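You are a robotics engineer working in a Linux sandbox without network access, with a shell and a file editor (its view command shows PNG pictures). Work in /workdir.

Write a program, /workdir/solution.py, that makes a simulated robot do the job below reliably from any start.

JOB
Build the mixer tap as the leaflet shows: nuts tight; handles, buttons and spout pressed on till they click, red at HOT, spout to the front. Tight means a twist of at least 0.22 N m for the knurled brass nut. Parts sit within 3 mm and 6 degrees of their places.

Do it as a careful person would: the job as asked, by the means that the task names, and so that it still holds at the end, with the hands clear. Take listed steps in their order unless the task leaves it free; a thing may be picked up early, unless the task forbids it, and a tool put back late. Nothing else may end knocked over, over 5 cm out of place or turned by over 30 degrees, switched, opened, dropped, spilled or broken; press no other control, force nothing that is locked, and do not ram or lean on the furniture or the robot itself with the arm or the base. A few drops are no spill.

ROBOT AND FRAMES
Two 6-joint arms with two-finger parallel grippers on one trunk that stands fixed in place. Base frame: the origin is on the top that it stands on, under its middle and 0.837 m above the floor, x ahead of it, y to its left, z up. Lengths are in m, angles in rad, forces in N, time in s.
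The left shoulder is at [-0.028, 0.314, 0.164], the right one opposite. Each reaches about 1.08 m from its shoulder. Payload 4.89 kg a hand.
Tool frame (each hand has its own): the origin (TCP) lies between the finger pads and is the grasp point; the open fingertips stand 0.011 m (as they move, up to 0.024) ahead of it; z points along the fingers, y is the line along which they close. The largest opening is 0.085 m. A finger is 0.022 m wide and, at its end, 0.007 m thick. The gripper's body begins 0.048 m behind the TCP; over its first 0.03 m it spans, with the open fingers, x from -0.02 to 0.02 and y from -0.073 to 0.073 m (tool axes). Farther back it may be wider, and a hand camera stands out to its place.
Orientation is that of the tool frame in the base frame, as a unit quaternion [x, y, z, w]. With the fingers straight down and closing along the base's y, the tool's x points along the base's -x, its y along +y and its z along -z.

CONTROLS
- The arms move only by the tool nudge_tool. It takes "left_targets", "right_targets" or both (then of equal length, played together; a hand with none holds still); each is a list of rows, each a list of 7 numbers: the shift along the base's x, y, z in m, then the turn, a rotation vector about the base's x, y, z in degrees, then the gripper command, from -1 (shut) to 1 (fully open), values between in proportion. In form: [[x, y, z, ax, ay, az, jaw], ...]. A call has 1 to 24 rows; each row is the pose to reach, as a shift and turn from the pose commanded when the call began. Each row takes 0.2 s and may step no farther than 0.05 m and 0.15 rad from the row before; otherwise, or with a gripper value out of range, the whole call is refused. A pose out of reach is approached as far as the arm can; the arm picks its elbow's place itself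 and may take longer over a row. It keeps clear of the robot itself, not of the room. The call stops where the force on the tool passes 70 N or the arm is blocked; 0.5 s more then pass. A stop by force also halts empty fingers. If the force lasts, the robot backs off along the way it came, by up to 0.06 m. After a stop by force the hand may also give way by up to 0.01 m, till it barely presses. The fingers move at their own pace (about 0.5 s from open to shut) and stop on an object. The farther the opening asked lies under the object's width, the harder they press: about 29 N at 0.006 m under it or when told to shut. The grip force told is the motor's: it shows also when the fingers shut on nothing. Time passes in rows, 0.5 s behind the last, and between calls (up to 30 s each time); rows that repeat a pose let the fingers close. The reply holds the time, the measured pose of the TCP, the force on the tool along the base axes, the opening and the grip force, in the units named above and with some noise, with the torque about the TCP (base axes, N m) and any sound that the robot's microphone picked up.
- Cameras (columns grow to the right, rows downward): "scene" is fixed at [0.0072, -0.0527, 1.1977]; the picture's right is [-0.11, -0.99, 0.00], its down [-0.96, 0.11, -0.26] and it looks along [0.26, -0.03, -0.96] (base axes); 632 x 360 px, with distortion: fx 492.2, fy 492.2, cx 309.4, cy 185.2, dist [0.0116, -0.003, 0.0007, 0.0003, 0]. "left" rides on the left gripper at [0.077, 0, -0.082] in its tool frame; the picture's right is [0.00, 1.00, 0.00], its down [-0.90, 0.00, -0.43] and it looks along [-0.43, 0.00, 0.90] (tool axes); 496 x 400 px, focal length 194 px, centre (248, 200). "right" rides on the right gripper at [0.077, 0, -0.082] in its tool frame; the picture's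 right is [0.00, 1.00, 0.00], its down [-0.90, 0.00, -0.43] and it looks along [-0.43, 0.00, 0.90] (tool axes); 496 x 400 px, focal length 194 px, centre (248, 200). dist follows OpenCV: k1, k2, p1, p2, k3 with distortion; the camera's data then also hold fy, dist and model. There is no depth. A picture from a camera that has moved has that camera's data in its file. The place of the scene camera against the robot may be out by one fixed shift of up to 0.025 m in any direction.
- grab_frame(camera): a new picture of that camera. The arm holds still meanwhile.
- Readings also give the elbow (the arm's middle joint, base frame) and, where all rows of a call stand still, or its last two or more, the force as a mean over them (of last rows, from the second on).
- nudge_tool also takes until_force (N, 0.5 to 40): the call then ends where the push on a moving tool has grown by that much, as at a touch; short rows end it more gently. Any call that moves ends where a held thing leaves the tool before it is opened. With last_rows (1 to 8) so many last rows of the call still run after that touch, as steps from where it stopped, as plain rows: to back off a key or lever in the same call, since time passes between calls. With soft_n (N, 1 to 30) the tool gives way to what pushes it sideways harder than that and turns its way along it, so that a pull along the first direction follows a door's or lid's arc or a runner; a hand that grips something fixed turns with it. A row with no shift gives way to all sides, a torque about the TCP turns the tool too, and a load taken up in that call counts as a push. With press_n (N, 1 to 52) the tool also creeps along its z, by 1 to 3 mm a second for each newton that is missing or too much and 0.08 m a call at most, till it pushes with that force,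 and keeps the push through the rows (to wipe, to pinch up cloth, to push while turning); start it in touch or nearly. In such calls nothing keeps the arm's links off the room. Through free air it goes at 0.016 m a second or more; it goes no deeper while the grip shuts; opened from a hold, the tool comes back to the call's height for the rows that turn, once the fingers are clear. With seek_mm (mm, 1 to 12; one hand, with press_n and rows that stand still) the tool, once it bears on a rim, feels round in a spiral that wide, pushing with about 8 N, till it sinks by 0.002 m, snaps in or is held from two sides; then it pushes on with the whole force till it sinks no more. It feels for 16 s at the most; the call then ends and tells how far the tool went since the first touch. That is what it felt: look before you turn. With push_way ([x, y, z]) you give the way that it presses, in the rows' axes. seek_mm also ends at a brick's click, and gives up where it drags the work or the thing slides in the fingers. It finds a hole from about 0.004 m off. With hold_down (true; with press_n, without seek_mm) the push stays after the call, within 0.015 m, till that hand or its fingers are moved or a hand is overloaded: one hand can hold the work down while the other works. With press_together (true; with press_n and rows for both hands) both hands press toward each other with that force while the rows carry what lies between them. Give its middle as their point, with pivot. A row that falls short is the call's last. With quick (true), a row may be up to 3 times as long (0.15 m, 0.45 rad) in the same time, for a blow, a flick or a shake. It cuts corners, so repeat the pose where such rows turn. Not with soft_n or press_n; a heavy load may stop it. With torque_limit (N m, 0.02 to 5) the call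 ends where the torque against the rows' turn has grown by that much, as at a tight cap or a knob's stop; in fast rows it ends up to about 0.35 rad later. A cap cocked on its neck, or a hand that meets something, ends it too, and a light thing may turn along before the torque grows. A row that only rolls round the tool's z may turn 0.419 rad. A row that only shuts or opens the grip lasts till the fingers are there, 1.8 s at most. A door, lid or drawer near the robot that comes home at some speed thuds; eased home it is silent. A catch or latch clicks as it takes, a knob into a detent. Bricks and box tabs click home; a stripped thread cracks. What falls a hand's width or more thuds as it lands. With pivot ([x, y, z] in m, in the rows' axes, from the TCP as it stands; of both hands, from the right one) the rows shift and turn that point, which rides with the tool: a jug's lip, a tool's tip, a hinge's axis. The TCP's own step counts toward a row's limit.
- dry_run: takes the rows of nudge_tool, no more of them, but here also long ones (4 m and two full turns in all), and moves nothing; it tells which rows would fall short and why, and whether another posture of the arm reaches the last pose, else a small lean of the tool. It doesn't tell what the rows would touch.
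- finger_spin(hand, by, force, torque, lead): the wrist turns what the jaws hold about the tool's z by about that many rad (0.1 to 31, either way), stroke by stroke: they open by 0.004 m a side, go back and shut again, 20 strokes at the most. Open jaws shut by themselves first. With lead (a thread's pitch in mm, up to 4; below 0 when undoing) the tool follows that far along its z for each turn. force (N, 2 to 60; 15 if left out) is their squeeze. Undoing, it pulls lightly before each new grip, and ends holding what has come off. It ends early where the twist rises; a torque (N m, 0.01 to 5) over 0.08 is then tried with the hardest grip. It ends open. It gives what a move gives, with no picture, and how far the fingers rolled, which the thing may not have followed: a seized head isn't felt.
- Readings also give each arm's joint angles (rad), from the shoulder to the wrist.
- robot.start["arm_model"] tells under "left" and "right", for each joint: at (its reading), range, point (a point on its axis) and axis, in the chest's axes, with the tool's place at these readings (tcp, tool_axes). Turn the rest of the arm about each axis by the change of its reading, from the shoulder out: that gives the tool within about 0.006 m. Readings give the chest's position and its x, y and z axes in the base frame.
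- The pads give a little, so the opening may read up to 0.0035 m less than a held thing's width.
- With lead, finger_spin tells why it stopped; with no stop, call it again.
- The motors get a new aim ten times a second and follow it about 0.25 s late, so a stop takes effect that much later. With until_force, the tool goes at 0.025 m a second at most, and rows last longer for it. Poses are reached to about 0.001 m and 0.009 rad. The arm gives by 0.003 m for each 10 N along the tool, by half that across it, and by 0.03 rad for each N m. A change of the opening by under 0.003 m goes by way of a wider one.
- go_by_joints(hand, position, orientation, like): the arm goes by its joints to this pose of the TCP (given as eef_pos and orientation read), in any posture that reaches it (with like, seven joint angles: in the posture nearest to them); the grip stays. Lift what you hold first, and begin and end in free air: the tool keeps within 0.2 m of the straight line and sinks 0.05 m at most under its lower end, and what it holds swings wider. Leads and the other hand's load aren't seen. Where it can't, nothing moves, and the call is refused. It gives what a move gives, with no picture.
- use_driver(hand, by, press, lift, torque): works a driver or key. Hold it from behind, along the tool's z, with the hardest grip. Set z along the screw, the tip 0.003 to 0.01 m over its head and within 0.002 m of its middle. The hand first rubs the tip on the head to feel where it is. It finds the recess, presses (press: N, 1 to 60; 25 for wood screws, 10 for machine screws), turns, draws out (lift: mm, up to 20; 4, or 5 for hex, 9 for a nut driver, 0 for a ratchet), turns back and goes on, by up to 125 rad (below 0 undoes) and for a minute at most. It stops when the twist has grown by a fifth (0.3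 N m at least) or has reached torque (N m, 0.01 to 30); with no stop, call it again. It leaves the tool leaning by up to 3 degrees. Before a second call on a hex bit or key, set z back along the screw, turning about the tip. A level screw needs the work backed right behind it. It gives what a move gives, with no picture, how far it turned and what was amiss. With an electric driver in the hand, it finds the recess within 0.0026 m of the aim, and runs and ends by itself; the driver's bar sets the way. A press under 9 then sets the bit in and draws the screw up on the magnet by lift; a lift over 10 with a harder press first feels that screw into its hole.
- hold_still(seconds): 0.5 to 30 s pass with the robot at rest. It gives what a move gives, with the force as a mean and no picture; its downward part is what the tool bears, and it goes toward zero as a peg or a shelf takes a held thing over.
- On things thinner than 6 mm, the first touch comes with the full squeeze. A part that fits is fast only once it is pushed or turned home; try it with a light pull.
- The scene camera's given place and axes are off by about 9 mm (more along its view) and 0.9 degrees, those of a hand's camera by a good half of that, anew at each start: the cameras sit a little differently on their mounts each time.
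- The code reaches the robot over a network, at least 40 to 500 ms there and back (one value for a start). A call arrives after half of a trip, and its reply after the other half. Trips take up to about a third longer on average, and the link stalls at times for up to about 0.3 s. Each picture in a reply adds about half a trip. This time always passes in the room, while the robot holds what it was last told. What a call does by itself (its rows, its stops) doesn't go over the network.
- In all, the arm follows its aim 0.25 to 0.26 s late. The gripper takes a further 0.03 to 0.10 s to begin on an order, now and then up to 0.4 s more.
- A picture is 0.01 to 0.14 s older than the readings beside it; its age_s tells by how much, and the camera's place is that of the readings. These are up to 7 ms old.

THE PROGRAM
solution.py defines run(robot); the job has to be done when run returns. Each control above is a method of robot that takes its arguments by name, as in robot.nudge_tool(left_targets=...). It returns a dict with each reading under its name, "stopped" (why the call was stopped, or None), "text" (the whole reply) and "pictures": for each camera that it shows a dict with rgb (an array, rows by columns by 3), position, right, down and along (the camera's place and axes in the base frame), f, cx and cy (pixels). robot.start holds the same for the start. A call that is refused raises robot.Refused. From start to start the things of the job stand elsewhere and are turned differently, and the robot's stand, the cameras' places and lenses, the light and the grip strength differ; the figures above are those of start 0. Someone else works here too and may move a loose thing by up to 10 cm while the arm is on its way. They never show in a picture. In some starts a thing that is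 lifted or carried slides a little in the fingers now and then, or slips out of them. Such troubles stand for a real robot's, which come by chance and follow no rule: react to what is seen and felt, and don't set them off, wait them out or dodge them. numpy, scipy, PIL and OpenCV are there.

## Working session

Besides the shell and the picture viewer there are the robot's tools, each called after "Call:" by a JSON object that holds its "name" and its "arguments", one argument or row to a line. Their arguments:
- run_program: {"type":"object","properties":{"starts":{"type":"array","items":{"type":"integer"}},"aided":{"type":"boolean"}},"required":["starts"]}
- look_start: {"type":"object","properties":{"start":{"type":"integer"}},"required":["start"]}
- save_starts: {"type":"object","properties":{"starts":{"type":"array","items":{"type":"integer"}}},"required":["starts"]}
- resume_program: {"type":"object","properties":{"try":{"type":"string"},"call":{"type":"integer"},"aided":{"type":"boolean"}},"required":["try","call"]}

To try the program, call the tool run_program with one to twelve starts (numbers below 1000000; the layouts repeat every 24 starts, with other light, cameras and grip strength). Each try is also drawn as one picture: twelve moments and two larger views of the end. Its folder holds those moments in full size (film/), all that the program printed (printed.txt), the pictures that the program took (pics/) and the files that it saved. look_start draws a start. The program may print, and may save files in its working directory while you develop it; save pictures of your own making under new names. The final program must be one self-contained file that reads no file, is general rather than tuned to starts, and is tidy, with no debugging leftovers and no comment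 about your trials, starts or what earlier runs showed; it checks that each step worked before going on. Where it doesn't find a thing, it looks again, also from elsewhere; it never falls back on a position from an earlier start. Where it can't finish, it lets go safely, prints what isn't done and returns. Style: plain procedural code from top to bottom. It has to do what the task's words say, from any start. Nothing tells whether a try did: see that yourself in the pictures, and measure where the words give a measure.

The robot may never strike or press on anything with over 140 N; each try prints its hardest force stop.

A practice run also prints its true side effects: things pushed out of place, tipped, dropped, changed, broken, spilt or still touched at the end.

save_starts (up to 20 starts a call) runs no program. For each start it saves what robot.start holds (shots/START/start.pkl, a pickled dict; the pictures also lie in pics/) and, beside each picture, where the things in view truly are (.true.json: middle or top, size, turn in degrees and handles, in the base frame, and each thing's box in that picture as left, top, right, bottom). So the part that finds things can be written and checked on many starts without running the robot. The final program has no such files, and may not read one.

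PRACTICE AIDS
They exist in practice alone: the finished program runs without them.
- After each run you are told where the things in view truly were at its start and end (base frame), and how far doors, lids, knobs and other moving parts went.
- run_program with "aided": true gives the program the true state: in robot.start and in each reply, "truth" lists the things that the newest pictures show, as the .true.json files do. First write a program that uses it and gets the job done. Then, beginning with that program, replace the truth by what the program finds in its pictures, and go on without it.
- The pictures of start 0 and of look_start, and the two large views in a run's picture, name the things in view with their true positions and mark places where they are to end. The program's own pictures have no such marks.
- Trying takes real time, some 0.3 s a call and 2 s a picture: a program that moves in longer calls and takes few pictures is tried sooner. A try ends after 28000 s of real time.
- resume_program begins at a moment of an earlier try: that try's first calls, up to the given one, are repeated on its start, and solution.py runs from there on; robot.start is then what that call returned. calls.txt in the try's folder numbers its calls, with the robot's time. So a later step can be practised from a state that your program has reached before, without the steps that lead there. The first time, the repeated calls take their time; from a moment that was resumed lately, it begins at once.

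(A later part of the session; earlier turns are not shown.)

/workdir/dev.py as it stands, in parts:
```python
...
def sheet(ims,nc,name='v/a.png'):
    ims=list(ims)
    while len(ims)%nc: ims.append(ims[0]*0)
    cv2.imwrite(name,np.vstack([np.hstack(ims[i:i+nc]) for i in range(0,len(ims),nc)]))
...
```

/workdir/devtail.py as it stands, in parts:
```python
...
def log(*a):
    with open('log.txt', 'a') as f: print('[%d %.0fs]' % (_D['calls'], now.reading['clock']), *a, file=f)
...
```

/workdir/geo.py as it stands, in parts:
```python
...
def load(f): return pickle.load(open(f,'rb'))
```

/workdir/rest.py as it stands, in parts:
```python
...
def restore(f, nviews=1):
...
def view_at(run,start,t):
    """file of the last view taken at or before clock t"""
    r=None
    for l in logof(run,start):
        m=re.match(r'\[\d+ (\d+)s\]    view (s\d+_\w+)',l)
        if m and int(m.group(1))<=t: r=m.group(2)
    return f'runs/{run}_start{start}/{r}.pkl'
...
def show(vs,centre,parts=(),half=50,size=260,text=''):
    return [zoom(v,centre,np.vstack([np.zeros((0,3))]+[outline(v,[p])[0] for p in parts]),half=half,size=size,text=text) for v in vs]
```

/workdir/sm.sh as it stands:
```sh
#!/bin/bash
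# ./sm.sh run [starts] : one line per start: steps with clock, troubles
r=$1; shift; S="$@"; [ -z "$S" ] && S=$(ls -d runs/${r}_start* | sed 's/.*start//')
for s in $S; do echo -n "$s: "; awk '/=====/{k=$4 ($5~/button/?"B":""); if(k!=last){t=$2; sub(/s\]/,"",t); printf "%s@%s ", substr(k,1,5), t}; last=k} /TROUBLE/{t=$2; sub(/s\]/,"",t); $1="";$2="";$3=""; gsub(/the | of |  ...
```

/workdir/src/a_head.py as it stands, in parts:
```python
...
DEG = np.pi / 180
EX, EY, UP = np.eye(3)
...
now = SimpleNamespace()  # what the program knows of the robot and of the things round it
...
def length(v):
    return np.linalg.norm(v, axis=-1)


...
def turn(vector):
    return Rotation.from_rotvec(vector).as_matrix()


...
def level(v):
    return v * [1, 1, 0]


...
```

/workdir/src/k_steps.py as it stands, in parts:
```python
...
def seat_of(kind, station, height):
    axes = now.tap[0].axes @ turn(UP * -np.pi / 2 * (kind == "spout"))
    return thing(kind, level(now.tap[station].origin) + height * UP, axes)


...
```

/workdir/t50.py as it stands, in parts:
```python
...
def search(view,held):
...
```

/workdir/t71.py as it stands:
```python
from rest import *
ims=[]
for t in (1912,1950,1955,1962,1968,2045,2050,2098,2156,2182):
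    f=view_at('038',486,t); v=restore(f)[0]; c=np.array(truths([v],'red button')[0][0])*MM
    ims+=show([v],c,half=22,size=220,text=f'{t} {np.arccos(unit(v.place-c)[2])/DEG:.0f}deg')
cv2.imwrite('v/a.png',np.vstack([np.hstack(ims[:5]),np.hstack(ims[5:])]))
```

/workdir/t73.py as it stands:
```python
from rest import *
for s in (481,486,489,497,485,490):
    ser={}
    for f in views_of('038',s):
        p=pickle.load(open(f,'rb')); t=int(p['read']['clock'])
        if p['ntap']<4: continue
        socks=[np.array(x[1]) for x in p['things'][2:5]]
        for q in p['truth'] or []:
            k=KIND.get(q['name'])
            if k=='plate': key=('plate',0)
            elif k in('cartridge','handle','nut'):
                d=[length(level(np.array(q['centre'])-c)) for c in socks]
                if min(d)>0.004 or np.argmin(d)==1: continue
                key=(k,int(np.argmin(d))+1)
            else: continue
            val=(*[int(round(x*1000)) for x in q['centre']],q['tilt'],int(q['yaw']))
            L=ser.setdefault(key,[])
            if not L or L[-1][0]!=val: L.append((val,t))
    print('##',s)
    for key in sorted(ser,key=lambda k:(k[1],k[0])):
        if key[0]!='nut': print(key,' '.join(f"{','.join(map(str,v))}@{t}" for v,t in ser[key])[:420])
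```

```bash
cd /workdir && cat hs2.py | head -40; python3 hs2.py 039 | cut -c1-300; grep -l "leant" runs/039_*/log.txt
```

```text
import sys,re,glob
for r in sys.argv[1:]:
  for d in sorted(glob.glob(f'runs/{r}_start*')):
    try: L=open(d+'/log.txt').read().split('\n')
    except: continue
    on=False; out=''; plan=''
    for l in L:
        if '=====' in l:
            if on and out and 's' in out: print(d[5:].replace('_start',' '),st,plan,out[:120])
            on='handle' in l; st=l.split()[-1]; out=''
        if not on: continue
        if ' plan ' in l and 'seat' in l: m=re.search(r'plan handle (\w)\w+ lean (\S+) \[(.*?)\]',l); plan=f'{m[1]} {m[2]} {m[3].split()}' if m else ''
        m=re.search(r'\] refit_load .*yaw (\S+)',l)
        if m: plan=plan.split(' yaw')[0]+' yaw '+m[1]
        if 'heard' in l:
            F=re.search(r'F \[(.*?)\]',l)[1].split(','); h=re.search(r"'heard': '(.*?)'",l)[1]
            out+=' %s(%.0f,%.0f,%.0f)'%(''.join(w[0] for w in re.findall(r'snap|pop|click|thud',h)),*map(float,F))
039 600 1 r 0 ['0.', '0.'] yaw 23.0  s(-2,-5,6)
039 600 3 r 7 ['0.', '0.'] yaw 23.0  s(-2,4,-2)
039 602 1 r 7 ['0.', '0.'] yaw -87.0  s(-6,5,14)
039 602 3 r 7 ['0.', '0.'] yaw -14.0  s(-0,2,-1)
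039 603 1 r 7 ['0.', '0.'] yaw 3.0  s(-0,1,11)
039 603 3 r 7 ['0.', '0.'] yaw 3.0  s(-1,0,-1) p(0,-0,0) s(-1,-1,2) p(0,0,-0) s(-0,1,1) p(0,0,1) s(-3,-2,14) p(-0,0,0) s(-3,-2,14) p(-0,0,-0) s(-3,-1,13) p
039 604 1 r 7 ['0.', '0.'] yaw -5.0  s(-1,1,-2)
039 604 3 r 0 ['0.', '0.'] yaw -5.0  s(-2,-7,9) p(-0,-0,-0) s(0,-0,1) p(-0,-0,-0) s(-2,3,1) p(-1,-0,-0) s(1,-0,-0) p(-0,0,0) s(1,-0,0)
039 611 1 l 7 ['0.', '0.'] yaw -86.0  s(1,2,-2)
039 611 3 r 7 ['0.', '0.'] yaw 5.0  s(-5,2,14)
039 615 1 r 7 ['0.', '0.'] yaw -8.0  s(3,6,8) p(-2,0,0) s(0,2,14) p(-1,0,-0) s(-1,-2,2) p(-1,-0,-0) s(-1,-4,14) p(1,0,-0) s(2,-2,1) p(1,-0,1) s(-4,-2,14) p(
039 615 3 r 7 ['0.', '0.'] yaw -8.0  s(1,-1,10)
039 618 1 r 0 ['0.', '0.'] yaw -43.0  s(-1,-0,0) p(-0,-0,0) s(-0,-1,15) p(-1,-0,0) s(3,0,-0) p(-0,-1,-0) s(-0,-0,1) p(0,0,-0) s(-3,-3,13) p(0,-1,1) s(-2,-3,1
039 618 3 r 7 ['0.', '0.'] yaw -43.0  s(-3,-6,11) p(0,-0,1) sp(-2,-2,15) p(-0,0,0)
039 618 3 r 0 ['0.', '0.'] yaw -43.0  s(-2,6,6) p(0,-0,-0) s(-4,-2,14) p(-0,1,0) s(-3,-3,14) p(0,-1,-1) s(-6,-2,4) p(-0,0,-0) s(-4,-2,14) p(1,-0,-0) s(-3,-2,
039 619 1 r 7 ['0.', '0.'] yaw 1.0  s(-0,0,-2) p(-1,-0,-1) s(-5,-1,14)
039 619 3 r 7 ['0.', '0.'] yaw 1.0  p(-2,-1,10) s(-3,2,15) p(0,-0,0) s(-5,-2,14) p(0,-0,0) s(-6,-5,15) p(0,1,1) s(-3,-2,12) p(0,0,0) s(-0,1,0) p(0,1,-0) s(
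039 620 1 l 7 ['0.', '0.'] yaw -89.0  s(2,-0,-1)
039 620 3 r 7 ['0.', '0.'] yaw 1.0  s(-1,1,-3)
039 621 1 l 7 ['0.', '0.'] yaw -97.0  s(-2,2,11)
039 621 3 r 7 ['0.', '0.'] yaw -97.0  s(-5,4,13)
039 622 1 l 7 ['0.', '0.'] yaw -94.0  s(-2,-1,14) p(0,-0,-1) s(-0,0,-0) p(0,1,0) s(1,-1,1) p(0,-0,-0) s(1,-0,-0)
039 622 3 r 7 ['0.', '0.'] yaw -3.0  s(-1,1,-1)
039 623 1 r 7 ['0.', '0.'] yaw 8.0  s(-5,3,10)
039 623 3 r 7 ['0.', '0.'] yaw 8.0  s(-4,-1,14) p(-1,-1,0) s(-3,-2,12) p(-1,-1,-0) s(-3,-2,15) p(1,-1,-1) s(-5,-2,16) p(0,1,-0) s(-0,0,1) p(0,-0,0) s(-0,-3
039 623 3 r 0 ['0.', '0.'] yaw 8.0  s(2,4,-1) p(0,-0,-1) s(-4,-1,10) p(-0,-0,1) s(-1,-0,-0) p(-0,-1,1) s(0,-0,1) p(1,-0,1) s(-4,-2,13) p(1,0,0) s(-5,-3,16)
```

```bash
cd /workdir && cat raw.sh; ./raw.sh 039 600 1342 1475 210 | head -90
```

```text
#!/bin/bash
awk -v a=$3 -v b=$4 '{t=$2; sub(/s\]/,"",t); t+=0} t>=a && t<=b {$1=""; print}' runs/$1_start$2/log.txt | grep -v 'stock\| view \|refit_tap' | sed -e "s/[{,] *'hardest press[^}]*}//; s/{'until_force': /{u/; s/{'stopped': 'stopped in row \([0-9]*\) ([a-z]* hand): touch'}/TOUCH\1/; s/ \. nudge//; s/  */ /g; s/, 'push_way': \[0, 0, -1\]//; s/'press_n': /p/; s/\[ /[/g; s/{'heard': '\([^']*\)'}/\1/; s/ right/ R/; s/ left/ L/; s/, / /g; s/^ //" | cut -c1-${5:-150}
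1342s] colour 0.65 score 0.72 collar
1342s] shows_seated True collar 1 score 0.72 dz -0.6 col 0.65
1342s] PLACED collar TRUTH-est [0.2 1.1 -0.5] tilt 0 yaw -111.0
1342s] ===== spout 2
1342s] plan spout R lean 0 [0. 0.] open 30 tilt 0 [442.7 -432.9 10. ] world -0 -0 seat
1347s] R 12 [442.9 -432.1 159.2] F [-0.2 0.4 0.4] w 0.0293
1348s] colour 0.61 score 0.70 spout
1348s] closer [-0.1 -0.2 -0. ]
1349s] R 1 [442.6 -432.7 159.3] F [-0.3 0.6 0.1] w 0.0293
1353s] R 16 {u5} [442.2 -434.1 94.6] F [-0.6 0.6 0.5] w 0.0293
1354s] R 3 {u5} [441.8 -434.1 85.3] F [-0.3 0.0 0.0] w 0.0293
1356s] R 2 [442.7 -433.3 86.3] F [0.0 0.7 -1.0] w 0.0293
1357s] R 2 [442.7 -433.4 86.3] F [0.3 -0.3 0.9] w 0.0159
1359s] R 5 [443.1 -433.4 105.1] F [-0.8 0.1 -1.0] w 0.0159
1359s] load [0.7 0. 76.3] [-0.0057 -0. -1. ] w 15.9
1360s] R 1 [443. -433.1 129. ] F [-0.9 1.5 -1.6] w 0.0159
1365s] R 20 [275.5 -70.7 247.3] F [0.5 -1.0 -1.1] w 0.0159
1366s] SHIFTED [-41.2 -0. -3.6] [0. -44.2 0. ]
1368s] R 3 [256.8 -79.7 267.3] F [-0.2 -0.7 -1.1] w 0.0159
1370s] refit_load False [0. 0. 0.] turn [0. 0. 0.]
1370s] guide 0.77 riser top-socket [0. 1.6 0. ] TRUTH-est [-0.2 0.4 0. ] tilt 0 yaw -30.0
1372s] R 3 [262.2 -40.3 248.6] F [0.6 0.7 -1.4] w 0.0159
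1374s] R 3 {u5} [263.5 -40.5 238.1] F [-0.1 0.2 -1.3] w 0.0159 foot [0.2 2.2 161.8]
1375s] R 3 {u3.5} [263.6 -41.2 230.4] F [-0.5 -0.4 -0.2] w 0.0159 foot [0.3 1.5 154.1]
1376s] R 2 [263.5 -41.1 230.1] F [0.5 0.6 -0.8] w 0.0159
1377s] R 2 [262.8 -40.4 230. ] F [0.0 -0.3 -0.2] w 0.0159
1378s] R 2 [263.3 -40.6 230.3] F [0.6 0.3 -0.6] w 0.0159
1380s] R 22 {u3.5} [262.9 -40.8 224.2] F [-0.7 -0.9 -1.8] w 0.0159 foot [-0.1 1.7 147.9] TOUCH5
1382s] R 6 {p12.0} [262.9 -42.1 210.3] F [-4.9 -9.8 11.4] w 0.0159 foot [-0.1 0.1 134. ] snap
1382s] seated foot [-0.1 0.1 134. ] clicked True
1382s] press_home
1384s] R 6 {p14.0} [262.9 -42.1 210.3] F [-3.3 -9.7 12.6] w 0.0159
1387s] R 3 [263.6 -41.4 207.6] F [-0.4 1.6 -0.1] w 0.0247 pop
1388s] R 2 [263.5 -41.5 208.7] F [-0.2 1.3 -0.6] w 0.0247
1389s] R 2 [262.9 -42.1 210.9] F [0.3 0.5 0.2] w 0.0247
1390s] R 2 [262.8 -42.1 210.9] F [0.3 0.1 -0.3] w 0.0162
1392s] R 6 {p14.0} [263.1 -41.7 210.7] F [-2.0 -2.4 15.9] w 0.0162
1394s] R 6 {p21.0} [263. -41.9 210.7] F [-2.6 -0.3 19.9] w 0.0162
1396s] R 3 [262.8 -42.1 205.2] F [0.0 -0.8 -0.7] w 0.0248
1398s] R 2 [262.8 -42.1 205.2] F [-0.3 -0.2 0.7] w 0.0248
1399s] R 1 [262.8 -42.1 205.2] F [0.4 -1.0 0.5] w 0.0248
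1400s] R 2 [262.8 -42.1 205.2] F [-0.5 0.5 0.3] w 0.0248
1401s] R 4 [264.3 -41.5 286.3] F [-0.5 0.3 0.1] w 0.0248
1401s] TROUBLE the spout does not click on
1401s] ===== spout 2
1401s] plan spout R lean 0 [0. 0.] open 30 tilt 0 [263. -42.2 134. ] world -0 -0 seat
1403s] R 2 [263.1 -43.1 281.7] F [0.1 0.0 0.3] w 0.0299
1404s] colour 0.79 score 0.65 spout
1404s] closer [-0.1 0.2 0. ]
1406s] R 1 [263.1 -43.1 281.5] F [-0.3 0.8 0.0] w 0.0299
1410s] R 16 {u5} [262.3 -42.3 219.1] F [0.2 1.3 0.1] w 0.0299
1411s] R 3 {u5} [261.7 -42.6 210.6] F [-0.3 0.5 0.5] w 0.0299
1412s] R 2 [262.4 -42. 210.2] F [-0.2 -0.3 1.0] w 0.0299
1413s] R 2 [262.9 -40.9 209.1] F [0.6 -0.4 -0.4] w 0.0299
1414s] R 2 [262.5 -42. 208.9] F [0.7 -0.3 0.1] w 0.0299
1416s] R 2 [262.3 -41.9 210.2] F [-0.4 0.7 0.8] w 0.0299
1417s] R 2 [262.6 -41.8 210.3] F [1.0 1.4 0.4] w 0.0158
1418s] R 4 [262.5 -41.8 229.8] F [0.6 -1.1 -0.8] w 0.0158
1418s] load [-0.9 0. 76.3] [0.0072 -0. -1. ] w 15.8
1419s] R 1 [262.6 -41.6 246.3] F [0.3 -0.8 -1.2] w 0.0158
1421s] R 2 [275. -69.9 245.4] F [-0.4 0.4 -0.4] w 0.0158
1422s] refit_load False [0. 0. 0.] turn [0. 0. 0.]
1422s] guide 0.80 riser top-socket [-1.3 1.1 0. ] TRUTH-est [0.6 0.8 0. ] tilt 0 yaw -30.0
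1425s] R 3 [260.6 -41.2 251.8] F [0.1 0.1 -0.9] w 0.0158
1426s] R 4 {u5} [261. -41.4 238.7] F [-0.2 0.1 -0.7] w 0.0158 foot [-1.8 0.5 162.4]
1428s] R 4 {u3.5} [260.7 -41.1 229.4] F [-0.8 -0.1 -2.0] w 0.0158 foot [-2.1 0.8 153.1]
1429s] R 2 [261.4 -40.2 229.8] F [0.0 0.3 -0.9] w 0.0158
1430s] R 2 [262.1 -40.7 229.3] F [0.3 -0.3 0.4] w 0.0158
1431s] R 2 [261.6 -41.6 228.8] F [0.1 -0.5 -0.9] w 0.0158
1432s] R 2 [261. -41.2 229. ] F [-0.2 0.4 -1.9] w 0.0158
1434s] R 22 {u3.5} [261.4 -40.7 225.6] F [-0.2 0.3 0.5] w 0.0158 foot [-1.4 1.4 149.3] TOUCH5
1436s] R 6 {p12.0} [261.7 -40.4 225.5] F [-1.5 -1.7 10.8] w 0.0158 foot [-1.2 1.6 149.2]
1438s] R 3 [262. -40.7 226.9] F [0.1 -0.8 -1.6] w 0.0158
1439s] R 21 {u3.5} [261.9 -40.3 225.5] F [0.9 -0.5 0.5] w 0.0158 foot [-1. 1.9 149.2] TOUCH5
1441s] R 6 {p12.0} [262.2 -40.1 225.3] F [-1.6 -2.0 11.5] w 0.0158 foot [-0.7 1.9 149. ]
1443s] R 3 [261.1 -40.2 226.8] F [1.1 0.9 -2.0] w 0.0158
1444s] R 21 {u3.5} [261.2 -40.3 225.6] F [-0.4 -0.8 1.1] w 0.0158 foot [-1.6 1.8 149.3] TOUCH4
1446s] R 6 {p12.0} [261.4 -40. 225.5] F [-2.3 -1.5 11.1] w 0.0158 foot [-1.5 2. 149.2]
1447s] R 3 [261.6 -41.4 227.1] F [1.2 0.3 -1.5] w 0.0158
1449s] R 21 {u3.5} [261.6 -41.2 225.1] F [0.1 -0.4 -0.3] w 0.0158 foot [-1.2 0.9 148.8] TOUCH4
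1451s] R 6 {p12.0} [262.2 -41.5 209.6] F [1.4 -1.2 5.6] w 0.0158 foot [-0.2 0.4 133.3]
1451s] seated foot [-0.2 0.4 133.3] clicked False
1451s] press_home
1453s] R 6 {p14.0} [262.7 -41.3 208.8] F [-1.0 -1.4 13.0] w 0.0158
1455s] R 6 {p21.0} [262.5 -41. 208.8] F [-1.0 -4.0 19.9] w 0.0158
1458s] R 3 [261.9 -41.8 204.8] F [0.6 0.5 0.1] w 0.0249
1459s] R 2 [261.9 -41.8 204.7] F [-0.4 0.1 -0.3] w 0.0249
1460s] R 2 [262.4 -41.1 208.5] F [0.0 0.0 -0.3] w 0.0249
1461s] R 2 [262.4 -41. 208.7] F [0.7 0.1 -0.1] w 0.0161
1463s] R 6 {p14.0} [262.5 -40.6 207.6] F [-1.4 -2.5 12.8] w 0.0161
```

```bash
cd /workdir && cat track.py; for k in spout riser collar; do python3 track.py 039 600 $k 1330 1800 | cut -c1-1500; done; ./sm.sh 039 600 615 619 622 | cut -c150-1400
```

```text
# track.py RUN START kind [t0 t1]: true places of a kind whenever they change
from rest import *
r,s,kind=sys.argv[1:4]; t0,t1=(map(int,sys.argv[4:6]) if len(sys.argv)>4 else (0,9999)); seen={}
for f in views_of(r,s):
    p=load(f); t=p['read']['clock']
    for x in p['truth'] or []:
        if KIND.get(x['name'],x['name'])==kind:
            c=np.array(x['centre'])*1000
            k=next((k for k in seen if length(np.array(k[:3])-c)<3 and abs(k[3]-x['tilt'])<5),None) or (*np.round(c).astype(int).tolist(),int(x['tilt']))
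            seen.setdefault(k,[]).append(int(t))
print(s,kind,*[f'{k}@{v[0]}'+(f'-{v[-1]}' if len(v)>1 else '') for k,v in seen.items() if v[-1]>=t0 and v[0]<=t1])
600 spout
600 riser (263, -42, 99, 0)@361-2378
600 collar (263, -41, 128, 0)@1342-2378
272 spout@1342 <1401 spout does not click on> <1473 spout does not click on> <1525 spout does not click on> <1575 spout does not click on> <1643 spout does not click on> <1711 spout does not click on> <1765 spout does not click on> <1823 spout does not click on> <1842 a part slipped out finger> SV perch? SV <2165 right arm does not get th> <2273 a part slipped out finger> END _run(robot);    if now.reading['clock'] > _LIMIT: raise SystemError('tim SystemError: time is up 
olla@1706 sd spout@1838 <1922 spout does not click on> <1990 spout does not click on> <1994 spout not where it was> SV perch? SV <2274 right arm does not get th> <2324 no spout can be got hold > perch? SV END _run(robot);    if now.reading['clock'] > _LIMIT: raise SystemError('tim SystemError: time is up 
280 spout@1358 <1400 spout met no seat> <1421 spout met no seat> <1442 spout met no seat> sd SV perch? SV <1760 right arm does not get th> END 1874s]
1266 blueB@1358 sprin@1403 colla@1484 spout@1555 <1600 spout met no seat> <1622 spout met no seat> <1644 spout met no seat> sd sd END 1940s]
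```

```bash
cd /workdir && ./raw.sh 039 600 1473 1845 170 | grep -v " R [12] \[\|u5\|colour\|closer" | grep "plan\|p1[24]\|p21\|TROUBLE\|SHIFT\|refit_load\|load" | cut -c1-125 | head -70; cat > t82.py <<'E'
from rest import *
ims=[]
for t in (1370,1404,1480,1530,1580,1650,1720,1770,1828):
    vs=restore(view_at('039',600,t)); c=level(now.tap[2].origin)+0.17*UP
    ims+=show(vs,c,[seat_of('spout',2,0.134)],half=130,size=330,text=str(t))
sheet(ims,3) if 'sheet' in globals() else None
E
python3 t82.py; grep -n "def sheet" -A6 *.py | head -20
```

```text
1473s] TROUBLE the spout does not click on
1474s] plan spout R lean 0 [0. 0.] open 30 tilt 0 [262.9 -42.4 134. ] world -0 -0 seat
1487s] load [0.2 0. 76.3] [-0.0028 0. -1. ] w 16.0
1491s] refit_load False [0. 0. 0.] turn [0. 0. 0.]
1504s] R 6 {p12.0} [262. -41.8 210.2] F [1.1 -1.6 4.9] w 0.016 foot [-0.3 1.1 133.9]
1506s] R 6 {p14.0} [262. -41.6 209.2] F [1.1 -1.9 11.3] w 0.016
1508s] R 6 {p21.0} [262.3 -41.6 209.2] F [-1.3 -1.7 19.3] w 0.016
1516s] R 6 {p14.0} [261.8 -41.1 209.1] F [-0.3 0.3 12.1] w 0.016
1518s] R 6 {p21.0} [261.9 -40.8 208.9] F [-0.7 -1.2 19.9] w 0.016
1525s] TROUBLE the spout does not click on
1525s] plan spout R lean 0 [0. 0.] open 30 tilt 0 [262.9 -42.7 134. ] world -0 -0 seat
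1538s] load [0.3 0. 76. ] [0.0006 -0. -1. ] w 15.8
1542s] refit_load False [0. 0. 0.] turn [0. 0. 0.]
1553s] R 6 {p12.0} [263.1 -42.1 208.9] F [0.3 -1.5 9.1] w 0.0158 foot [-0.1 0.2 132.9]
1555s] R 6 {p14.0} [262.9 -41.8 208.9] F [1.3 -2.6 13.2] w 0.0158
1557s] R 6 {p21.0} [263.3 -41.8 208.9] F [-3.0 -3.0 21.3] w 0.0158
1566s] R 6 {p14.0} [263.1 -41. 207.5] F [-3.1 -0.9 14.6] w 0.0161
1568s] R 6 {p21.0} [263.1 -40.8 207.5] F [-3.9 -2.2 21.4] w 0.0161
1575s] TROUBLE the spout does not click on
1575s] plan spout R lean 0 [0. 0.] open 30 tilt 0 [263. -42. 134.] world -0 -0 seat
1590s] load [-0.6 0. 76. ] [0.005 -0. -1. ] w 16.1
1593s] refit_load False [0. 0. 0.] turn [0. 0. 0.]
1607s] R 6 {p12.0} [264.1 -39.4 226.1] F [-0.4 -2.0 12.0] w 0.0161 foot [0.6 2.2 150.1]
1612s] R 6 {p12.0} [263.6 -39.9 226.4] F [-2.5 -1.3 12.3] w 0.0161 foot [0.4 2. 150.4]
1617s] R 6 {p12.0} [262.5 -39.5 226.2] F [-1.2 -1.5 12.4] w 0.0161 foot [-0.2 1.9 150.2]
1621s] R 6 {p12.0} [263. -40.5 209.8] F [-1.5 -3.5 7.1] w 0.0161 foot [0.1 0.9 133.8]
1624s] R 6 {p14.0} [262.8 -40.7 209.8] F [-1.2 -3.6 12.5] w 0.0161
1626s] R 6 {p21.0} [262.9 -40.5 209.8] F [-2.9 -1.7 20.4] w 0.0161
1634s] R 6 {p14.0} [262.8 -40. 208.4] F [-1.7 -0.5 14.1] w 0.0161
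1636s] R 6 {p21.0} [262.8 -39.8 208.3] F [-3.6 -3.5 21.0] w 0.0161
1643s] TROUBLE the spout does not click on
1643s] plan spout R lean 0 [0. 0.] open 30 tilt 0 [263. -42.2 134. ] world -0 -0 seat
1658s] load [-0. 0. 75.8] [0.0028 -0. -1. ] w 15.9
1662s] refit_load False [0. 0. 0.] turn [0. 0. 0.]
1674s] R 6 {p12.0} [263.4 -40.5 225.2] F [-1.3 0.2 9.8] w 0.0159 foot [0.2 1.9 149.4]
1679s] R 6 {p12.0} [263.6 -40.1 225.3] F [-1.8 -1.8 9.0] w 0.0159 foot [0.3 2.2 149.5]
1684s] R 6 {p12.0} [262.8 -39.5 225.3] F [-1.5 -0.9 13.5] w 0.0159 foot [-0.2 3.2 149.5]
1689s] R 6 {p12.0} [263. -41.6 208.9] F [-2.8 -0.5 7.9] w 0.0159 foot [0.1 0.6 133.1]
1691s] R 6 {p14.0} [263.1 -41.5 208.9] F [-4.1 0.3 13.4] w 0.0159
1693s] R 6 {p21.0} [263.3 -41.3 208.8] F [-5.5 -0.8 21.5] w 0.0159
1701s] R 6 {p14.0} [263. -41. 207.8] F [-2.5 -1.5 13.0] w 0.016
1703s] R 6 {p21.0} [263.1 -40.8 207.8] F [-5.2 -3.1 23.8] w 0.016
1711s] TROUBLE the spout does not click on
1711s] plan spout R lean 0 [0. 0.] open 30 tilt 0 [263.1 -42.3 134. ] world -0 -0 seat
1724s] load [0.5 0. 75.4] [-0.0005 0. -1. ] w 16.1
1727s] refit_load False [0. 0. 0.] turn [0. 0. 0.]
1744s] R 6 {p12.0} [263.2 -42. 208.4] F [-0.8 -1.1 9.8] w 0.0161 foot [0.1 0.2 133. ]
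1746s] R 6 {p14.0} [263.3 -41.9 208.4] F [-1.3 -1.1 13.1] w 0.0161
1748s] R 6 {p21.0} [263.4 -41.7 208.4] F [-3.7 -3.1 21.0] w 0.0161
1756s] R 6 {p14.0} [263.7 -41.8 207.1] F [-3.8 -1.7 15.1] w 0.0161
1758s] R 6 {p21.0} [263.8 -41.7 207.1] F [-3.5 -2.2 20.6] w 0.0161
1765s] TROUBLE the spout does not click on
1765s] plan spout R lean 0 [0. 0.] open 30 tilt 0 [262.9 -42.1 134. ] world -0 -0 seat
1782s] load [0.9 0. 76.5] [-0.0028 -0. -1. ] w 15.9
1785s] refit_load False [0. 0. 0.] turn [0. 0. 0.]
1802s] R 6 {p12.0} [263.1 -42. 209.4] F [-2.0 -0.8 12.5] w 0.0159 foot [0.1 0.7 132.9]
1804s] R 6 {p14.0} [263.2 -42. 209.4] F [-1.3 -1.0 13.1] w 0.0159
1806s] R 6 {p21.0} [263.2 -42.1 209.3] F [-1.9 0.1 19.7] w 0.0159
1814s] R 6 {p14.0} [263.7 -41.8 208.1] F [-3.2 -3.0 15.3] w 0.0158
1816s] R 6 {p21.0} [263.7 -41.6 208. ] F [-4.2 -3.5 22.3] w 0.0158
1823s] TROUBLE the spout does not click on
1823s] plan spout R lean 0 [0. 0.] open 30 tilt 0 [262.8 -42.4 134. ] world -0 -0 seat
1837s] load [0.4 0. 76.4] [-0.0005 -0. -1. ] w 15.6
1840s] refit_load False [0. 0. 0.] turn [0. 0. 0.]
1842s] TROUBLE a part slipped out of the fingers
dev.py:24:def sheet(ims,nc,name='v/a.png'):
dev.py-25-    ims=list(ims)
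dev.py-26-    while len(ims)%nc: ims.append(ims[0]*0)
dev.py-27-    cv2.imwrite(name,np.vstack([np.hstack(ims[i:i+nc]) for i in range(0,len(ims),nc)]))
dev.py-28-def Rz(deg): return turn(UP*deg*DEG)
```

View /workdir/v/a.png

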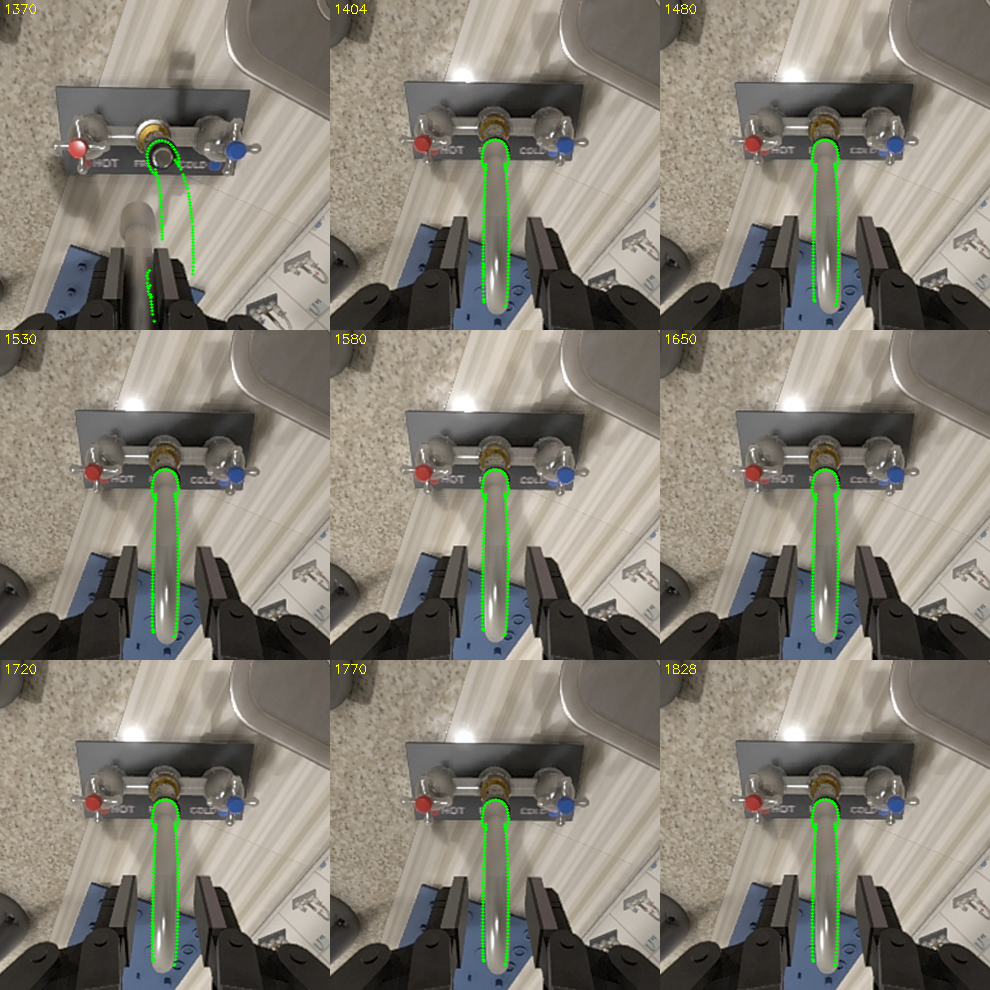

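```bash
cd /workdir && cat t74.py | head -40; ls t7*.py; python3 - <<'E'
from rest import *
p=load(view_at('039',618,1340))
for t in p['truth'][:16]:
    if t['name'] in('cross handle','valve cartridge','bell cover','mixer body'): print(t)
print(p['read']['text'][:1200])
E
grep -ho "'heard': '[^']*'" runs/03[5-9]_*/log.txt | sort | uniq -c | sort -rn | head -20
```

```text
import re,sys,glob
for d in sorted(glob.glob('runs/03[2-8]_start*')):
    try: L=open(d+'/log.txt').read().split('\n')
    except: continue
    st=None; R={}; snapped=False; top=0; t0=0
    for l in L:
        m=re.search(r'(\d+)s\] ===== ([a-z ]+) (\d)',l)
        if m:
            new=m[2]+m[3]
            if new!=st and snapped: R.setdefault(st,[]).append(f'{top:.0f}OK'); snapped=False
            st=new
        m=re.search(r'(\d+)s\]    \. .* F \[(.*?)\] w (\S+)',l)
        if not m: continue
        F=float(m[2].split(',')[2])
        for w in re.findall('snap|pop',l):
            if w=='snap': snapped=True; top=0; t0=int(m[1])
            else: R.setdefault(st,[]).append(f'{top:.0f}'); snapped=False
        if snapped: top=max(top,F)
    o={k:' '.join(v) for k,v in R.items() if len(v)>1 or 'handle' in k or 'OK' not in v[0]}
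    if o: print(d[5:],o)
t7.py
t70.py
t71.py
t72.py
t73.py
t74.py
t75.py
t76.py
t77.py
{'name': 'mixer body', 'centre': [0.289, -0.072, 0.028], 'size': [0.24, 0.11, 0.056], 'yaw': -43.0, 'tilt': 0, 'foot_top_z': [0.0, 0.056]}
{'name': 'valve cartridge', 'centre': [0.345, -0.124, 0.074], 'size': [0.025, 0.025, 0.052], 'yaw': -100.0, 'tilt': 0, 'foot_top_z': [0.048, 0.101]}
{'name': 'bell cover', 'centre': [0.233, -0.02, 0.063], 'size': [0.044, 0.044, 0.034], 'yaw': 79.0, 'tilt': 0, 'foot_top_z': [0.046, 0.08]}
{'name': 'valve cartridge', 'centre': [0.234, -0.02, 0.074], 'size': [0.025, 0.025, 0.052], 'yaw': 80.0, 'tilt': 0, 'foot_top_z': [0.048, 0.101]}
{'name': 'bell cover', 'centre': [0.345, -0.124, 0.063], 'size': [0.044, 0.044, 0.034], 'yaw': 89.0, 'tilt': 0, 'foot_top_z': [0.046, 0.08]}
{'name': 'cross handle', 'centre': [0.233, -0.02, 0.095], 'size': [0.057, 0.057, 0.029], 'yaw': -43.0, 'tilt': 0, 'foot_top_z': [0.081, 0.11]}
{'name': 'cross handle', 'centre': [0.344, -0.124, 0.095], 'size': [0.057, 0.057, 0.029], 'yaw': -43.0, 'tilt': 0, 'foot_top_z': [0.081, 0.11]}
clock: 1329.7
left_eef_pos: [0.2683, 0.3293, 0.2798]
left_orientation: [0.708, 0.707, -0.002, 0.001]
left_wrist_force: [0.4, 0.6, 0.2]
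left_mean force: [0.31, -0.21, -0.01]
left_torque: [-0.02, 0.01, -0.03]
left_grip_width: 0.0529
left_gripper_force: 0.2
left_joint angles: [-0.223, -0.796, 0.0, 2.211, 1.412, 1.567, -1.796]
left_elbow: [-0.2362, 0.3485, 0.4605]
right_eef_pos: [0.345, -0.1224, 0.1459]
right_orientation: [0.72, -0.693, -0.001, -0.001]
right_wrist_force: [-0.4, 0.0, 0.0]
right_mean force: [0.09, -0.05, -0.39]
right_torque: [0.03, 0.01, 0.03]
right_grip_width: 0.0511
right_gripper_force: 0.1
right_joint angles: [0.475, -0.115, 0.0, 2.217, 2.103, 1.569, -1.134]
right_elbow: [0.0129, -0.4371, 0.5858]
chest position: [0.0001, 0.0001, 0.1638]
chest axes: [[1.0, 0.0, 0.0], [0.0, 1.0, 0.0], [0.0, 0.0, 1.0]]
    428 'heard': 'snap'
    289 'heard': 'pop'
     12 'heard': 'thud'
      2 'heard': 'snap, pop'
      1 'heard': 'thud, thud, thud, thud'
      1 'heard': 'thud, thud'
      1 'heard': 'pop, snap'
```

```bash
cd /workdir && head -3 t75.py t76.py t77.py t73.py t71.py | cut -c1-200; cat > t83.py <<'E'
# per handle station: pops vs geometry
from rest import *
rows=[]
for d in sorted(glob.glob('runs/03[5-9]_start*')):
    try: L=open(d+'/log.txt').read().split('\n')
    except: continue
    st=None; ev={}; tw={}; pos={}
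    for l in L:
        m=re.search(r'(\d+)s\] ===== ([a-z ]+) (\d)',l)
        if m: st=(m[2],int(m[3]))
        m=re.search(r'twist (\S+)',l)
        if m and st[0]=='tighten': tw[st[1]]=max(tw.get(st[1],0),float(m[1]))
        if st and st[0]=='handle' and 'heard' in l:
            t=int(re.match(r'\[\d+ (\d+)s',l)[1])
            ev.setdefault(st[1],[]).extend((w,t) for w in re.findall('snap|pop',l))
    if not any(ev.values()): continue
    T=[]
    for f in sorted(glob.glob(d+'/s[0-9]*.pkl')):
        p=load(f); T.append((p['read']['clock'],p['truth'] or []))
    for s,e in ev.items():
        if not e: continue
        t0=e[0][1]
        body=[x for t,X in T if t<=t0 for x in X if x['name']=='mixer body'][-1]
        A=turn(UP*body['yaw']*DEG); c=np.array(body['centre'])+A[:,0]*0.076*(s-2)
        def last(name,t1): 
            c_=[x for t,X in T if t<=t1 for x in X if x['name']==name and length(level(x['centre']-c))<0.006]
            return c_[-1] if c_ else None
        rows.append(dict(run=d[5:],s=s,pops=sum(w=='pop' for w,_ in e),end=e[-1][0],body=body,A=A,c=c,cart=last('valve cartridge',t0),cover=last('bell cover',t0),nut=last('knurled brass nut',t0),seal=last('orange seal',t0),h=last('cross handle',e[-1][1]+25),hend=last('cross handle',9999),tw=tw.get(s)))
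pickle.dump(rows,open('cache/pops.pk','wb'))
E
python3 t83.py; cat > t84.py <<'E'
from rest import *
for r in sorted(load('cache/pops.pk'),key=lambda r:r['pops']):
    y=lambda k: '%4d'%((r[k]['yaw']-r['body']['yaw'])%360) if r[k] else '   -'
    o=lambda k: '%5.1f %5.1f'%tuple(((r[k]['centre']-r['c'])@r['A'])[:2]*1e3) if r[k] else '-'
    z=lambda k: '%d/%d'%tuple(np.round(np.array(r[k]['foot_top_z'])*1e3)) if r[k] else '-'
    print(r['run'].replace('_start',' '),r['s'],'%2d'%r['pops'],r['end'][0],'cart',y('cart'),'%2d'%((r['cart']['yaw']-r['body']['yaw'])%30),o('cart'),z('cart'),'cov',y('cover'),z('cover'),'nut',y('nut'),z('nut'),'h',y('h'),z('h'),z('hend'),r['tw'])
E
python3 t84.py
```

```text
==> t75.py <==
from rest import *
rows=[]
for d in ['038_start486','037_start336','038_start481','038_start493','037_start358','037_start356']:

==> t76.py <==
from rest import *
part_i=int(sys.argv[1]); n=0
for d in sorted(glob.glob('runs/03[578]_start*')):

==> t77.py <==
from rest import *
ims=[]
for run,s,t,kind in (('038',494,1631,'spout'),('038',494,1755,'spout'),('038',494,2356,'spout'),('038',489,1858,'spout'),('038',489,1950,'spout'),('038',489,2369,'spout'),('038',486,1962,'red button')

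==> t73.py <==
from rest import *
for s in (481,486,489,497,485,490):
    ser={}

==> t71.py <==
from rest import *
ims=[]
for t in (1912,1950,1955,1962,1968,2045,2050,2098,2156,2182):
035 313 1  0 s cart  221 11  -0.4  -0.8 50/102 cov   51 47/82 nut  121 49/65 h   90 82/112 82/112 0.43
035 313 3  0 s cart  131 11   0.4   0.8 48/101 cov  129 46/81 nut  309 48/64 h   90 81/111 81/111 0.38
035 320 1  0 s cart  263 23  -0.5  -1.0 48/101 cov  301 46/80 nut  273 48/63 h    0 81/110 81/110 0.36
035 320 3  0 s cart  217  7  -0.3   0.4 48/101 cov  120 46/80 nut  123 48/63 h    - - - 0.4
035 322 1  0 s cart  347 17  -1.1  -0.3 48/101 cov  197 46/80 nut   57 48/63 h  180 81/110 81/110 0.32
035 322 3  0 s cart  227 17   0.1   0.3 48/101 cov  231 46/80 nut   96 48/63 h  180 81/110 81/110 0.34
035 324 1  0 s cart  321 21   0.3  -1.0 48/101 cov  330 46/80 nut   98 48/63 h  270 81/110 81/110 0.31
035 326 1  0 s cart    0  0  -0.2  -0.3 48/101 cov  229 46/80 nut  146 48/63 h   91 81/110 81/110 0.32
035 328 1  0 s cart  205 25  -0.9   0.0 48/101 cov  229 46/80 nut  241 48/63 h  180 81/110 81/110 0.38
035 328 3  0 s cart  115 25  -1.0   0.3 48/101 cov  248 46/80 nut  152 48/63 h  180 81/110 81/110 0.31
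035 329 1  0 s cart  320 20   0.5  -0.7 50/102 cov   72 47/82 nut  357 49/65 h   90 82/112 82/112 0.42
037 336 1  0 s cart  298 28  -0.2  -0.3 48/101 cov   67 46/80 nut   72 48/63 h    0 81/110 81/110 0.37
037 338 1  0 s cart  169 19   0.8  -0.2 48/101 cov  227 46/80 nut  202 48/63 h  270 81/110 81/110 0.4
037 340 1  0 s cart  210  0  -0.2   0.7 48/101 cov  136 46/80 nut   19 48/63 h    - - 81/110 0.44
037 351 1  0 s cart   56 26   0.2   0.5 48/101 cov   80 46/80 nut  275 48/63 h    - - - 0.48
037 354 1  0 s cart  121  1  -1.1   0.6 48/101 cov  132 46/80 nut  146 48/63 h    0 81/110 81/110 0.48
037 354 3  0 s cart  304  4  -0.3   0.9 48/101 cov  104 46/80 nut  195 48/63 h    0 81/110 81/110 0.39
037 356 1  0 s cart  202 22  -1.0  -0.7 48/101 cov  176 46/80 nut  251 48/63 h    0 81/110 81/110 0.46
038 481 3  0 s cart  133 13   0.4   0.8 48/101 cov  106 46/81 nut   87 48/63 h    1 81/111 81/111 0.29
038 485 1  0 s cart  164 14  -0.0  -0.7 48/101 cov   83 46/80 nut  244 48/63 h  179 81/110 81/110 0.38
038 485 3  0 s cart   48 18   0.0  -0.3 48/101 cov  108 46/80 nut    4 48/63 h    - - 81/110 0.48
038 486 3  0 s cart    8  8  -0.6  -0.3 48/101 cov   83 46/80 nut  191 48/63 h    - - 81/110 0.44
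038 489 1  0 s cart  117 27   0.8  -0.2 48/101 cov  148 46/80 nut   60 48/63 h  270 81/110 81/110 0.41
038 490 1  0 s cart    3  3  -0.1  -0.3 48/101 cov   90 46/80 nut   60 48/63 h  181 81/110 81/110 0.38
038 490 3  0 s cart  228 18   0.1   0.3 48/101 cov  212 46/80 nut   90 48/63 h  180 81/110 81/110 0.51
038 492 1  0 s cart  359 29   0.7   0.4 48/101 cov  330 46/80 nut   43 48/63 h  270 81/110 81/110 0.43
038 492 3  0 s cart  321 21   0.2   0.1 48/101 cov  233 46/80 nut  117 48/63 h  359 81/110 81/110 0.47
038 493 1  0 s cart  210  0  -0.3  -0.4 48/101 cov  204 46/80 nut  354 48/63 h    1 81/110 81/110 0.37
038 493 3  0 s cart   68  8  -0.3  -0.4 48/101 cov  294 46/80 nut  284 48/63 h  270 80/111 81/110 0.44
038 494 1  0 s cart    3  3  -0.2  -0.3 48/101 cov  244 46/80 nut   85 48/63 h   90 81/110 81/110 0.36
038 494 3  0 s cart   19 19   1.2   0.4 48/101 cov  276 46/80 nut  128 48/63 h   90 81/110 81/110 0.51
038 496 1  0 s cart  206 26  -0.9   0.0 48/101 cov  244 46/80 nut  165 48/63 h  180 81/110 81/110 0.42
038 496 3  0 s cart  115 25  -1.0   0.3 48/101 cov  335 46/80 nut  226 48/63 h    - - - 0.51
038 497 1  0 s cart  347 17   0.3   0.3 50/102 cov   72 47/82 nut  357 49/65 h   90 82/112 82/112 0.38
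039 600 1  0 s cart  289 19  -1.1   0.1 48/101 cov   32 46/80 nut   71 48/63 h    0 81/110 81/110 0.46
039 600 3  0 s cart  285 15  -0.2  -0.7 48/101 cov   67 46/80 nut   76 48/63 h    0 81/110 81/110 0.49
039 602 1  0 s cart  170 20  -0.4   0.5 48/101 cov  227 46/80 nut  202 48/63 h  270 81/110 81/110 0.37
039 602 3  0 s cart  317 17  -0.6  -0.8 48/101 cov  342 46/80 nut  255 48/63 h  270 81/110 81/110 0.47
039 603 1  0 s cart   30  0   0.9  -0.1 48/101 cov  177 46/80 nut  278 48/63 h  270 81/110 81/110 0.4
039 604 1  0 s cart  210  0  -0.2   0.7 48/101 cov  136 46/80 nut   19 48/63 h   89 81/110 81/110 0.5
039 611 1  0 s cart   87 27  -0.1   1.6 48/101 cov  115 46/80 nut   45 48/63 h   90 81/110 81/110 0.49
039 611 3  0 s cart  229 19   0.2  -0.6 48/101 cov  288 46/80 nut  290 48/63 h  180 81/110 81/110 0.43
039 615 3  0 s cart  253 13  -0.3   0.5 48/101 cov  133 46/80 nut  314 48/63 h   90 81/110 81/110 0.39
039 620 1  0 s cart  202 22  -0.0   0.3 48/101 cov  173 46/80 nut  251 48/63 h  270 81/110 81/110 0.52
039 620 3  0 s cart  318 18   0.0  -0.3 48/101 cov  283 46/80 nut  261 48/63 h    0 81/110 81/110 0.37
039 621 1  0 s cart   75 15   0.5  -0.2 48/101 cov  272 46/80 nut  291 48/63 h    0 81/110 81/110 0.41
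039 621 3  0 s cart  265 25   0.7  -0.7 48/101 cov  238 46/80 nut  338 48/63 h    - - 81/110 0.5
039 622 3  0 s cart  160 10  -0.9  -0.1 48/101 cov  232 46/80 nut   76 48/63 h  180 81/110 81/110 0.48
039 623 1  0 s cart  102 12   0.2  -0.5 48/101 cov   26 46/80 nut  164 48/63 h    0 81/110 81/110 0.48
035 318 3  1 p cart   16 16  -0.6  -0.3 48/101 cov  189 46/80 nut  115 48/63 h  270 81/110 81/110 0.41
039 619 1  1 s cart   88 28  -0.0   0.7 48/101 cov  315 46/80 nut  343 48/63 h    0 81/110 81/110 0.49
035 318 1  2 p cart  190 10  -0.7  -0.3 48/101 cov  221 46/80 nut  190 48/63 h  270 81/110 81/110 0.42
035 324 3  2 p cart  344 14   1.0   0.6 48/101 cov  248 46/80 nut  102 48/63 h    - - - 0.44
035 325 1  2 p cart  210  0  -0.3  -0.4 48/101 cov  206 46/80 nut  275 48/63 h  271 81/110 81/110 0.3
035 325 3  2 p cart  275  5   0.3   0.4 48/101 cov  293 46/80 nut    9 48/63 h  270 81/110 81/110 0.29
037 340 3  2 s cart    3  3   0.2  -0.7 48/101 cov   21 46/80 nut  109 48/63 h   90 81/110 81/110 0.39
037 358 3  2 s cart  199 19   0.2  -1.0 48/101 cov  235 46/80 nut   88 48/63 h  180 81/110 81/110 0.36
039 622 1  3 s cart  228 18  -0.1   0.0 48/101 cov   96 46/80 nut  141 48/63 h   90 81/110 81/110 0.42
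039 604 3  4 s cart    2  2   0.2  -0.7 48/101 cov   22 46/80 nut  109 48/63 h   90 81/110 81/110 0.38
039 618 1  5 s cart  123  3   0.3   0.5 48/101 cov  122 46/80 nut  195 48/63 h    0 81/110 81/110 0.41
037 356 3  7 s cart  318 18  -0.0  -1.3 48/101 cov  256 46/80 nut  261 48/63 h   89 81/110 81/110 0.35
037 358 1  7 s cart  168 18  -0.1   0.0 48/101 cov  156 46/80 nut  138 48/63 h   90 81/110 81/110 0.4
039 618 3  9 s cart  303  3   0.4   0.2 48/101 cov  132 46/80 nut  218 48/63 h    0 81/110 81/110 0.42
039 619 3  9 s cart  191 11   0.1   1.3 48/101 cov  349 46/80 nut   54 48/63 h  359 81/110 81/110 0.37
038 497 3 11 s cart  142 22   0.7  -0.1 48/101 cov  308 46/81 nut   50 48/64 h   91 81/111 81/111 0.45
038 489 3 12 s cart   16 16   0.2   0.3 48/101 cov  279 46/80 nut   68 48/63 h    0 81/110 81/110 0.35
039 603 3 12 s cart  209 29   0.1  -1.0 48/101 cov  100 46/80 nut  165 48/63 h  270 81/110 81/110 0.38
038 481 1 14 s cart  220 10   0.1   1.4 50/102 cov   55 47/82 nut  126 49/65 h   90 82/112 82/112 0.31
037 347 1 15 s cart   87 27   0.8   1.6 48/101 cov  115 46/80 nut   66 48/63 h   90 81/110 81/110 0.4
039 615 1 15 s cart   55 25  -0.7  -0.7 48/101 cov   80 46/80 nut  205 48/63 h   91 81/110 81/110 0.39
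037 336 3 18 s cart  236 26   0.3  -2.0 48/101 cov   37 46/80 nut  137 48/63 h    0 81/110 81/110 0.3
038 486 1 18 s cart  190 10  -1.1  -1.2 48/101 cov  220 46/80 nut  118 48/63 h  180 81/110 81/110 0.38
037 339 1 19 s cart   30  0  -0.1  -0.0 48/101 cov  177 46/80 nut   90 48/63 h  270 81/110 81/110 0.47
037 347 3 20 p cart  124  4   0.2  -0.6 48/101 cov  244 46/80 nut  224 48/63 h    - - - 0.38
037 339 3 21 p cart  209 29   0.1  -1.0 48/101 cov   97 46/80 nut  279 48/63 h    - - - 0.46
039 623 3 47 s cart  164 14  -0.3  -0.5 48/101 cov  244 46/80 nut   58 48/63 h  359 81/110 81/110 0.41
```

```bash
cd /workdir && grep -n "def press_from_above" -A22 old/src_038/k_steps.py; grep -n "above\|ABOVE" runs/038_start4*/log.txt | head; 
```

```text
278:def press_from_above(hand, part):
279-    """Presses on a part's top with the shut fingertips till it clicks."""
280-    tool = now.aim[hand][1]
281-    tip = tool[:, 2] * tip_reach(0) - tool[:, 0] * 0.008 * np.clip(5 * tool[2, 0], -1, 1)
282-    tcp = part.origin + part.shape.height * UP - tip
283-    straight(hand, level(tcp) + max(now.aim[hand][0][2], tcp[2] + 0.02) * UP)
284-    set_jaw(hand, 0)
285-    come_down(hand, tcp + 0.006 * UP, tool)
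286-    if not straight(hand, tcp - 0.004 * UP, step=0.0012, until_force=3.5):
287-        press_till_click(hand, (13, 19, 25, 32))
288-    straight(hand, tcp + 0.02 * UP, step=0.005)
289-    let_go(hand, GRIPS[part.kind][0] + RELEASE)
290-
291-
292-def fit_part(kind, station):
293-    if not now.load:
294-        fetch(kind, station)
295-    hand, opening = now.busy, GRIPS[kind][0] + RELEASE
296-    guide = sight_station(hand, seat_of(kind, station, SEATS[kind][1]), station)
297-    seat, now.clicked = seat_of(kind, station, SEATS[kind][1 if kind == "nut" else 2]), False
298-    lower_onto(hand, tool_for(seat, now.plan.last_tool), guide, station)
299-    if kind in CLICKING:
300-        press_home(hand, opening)
```

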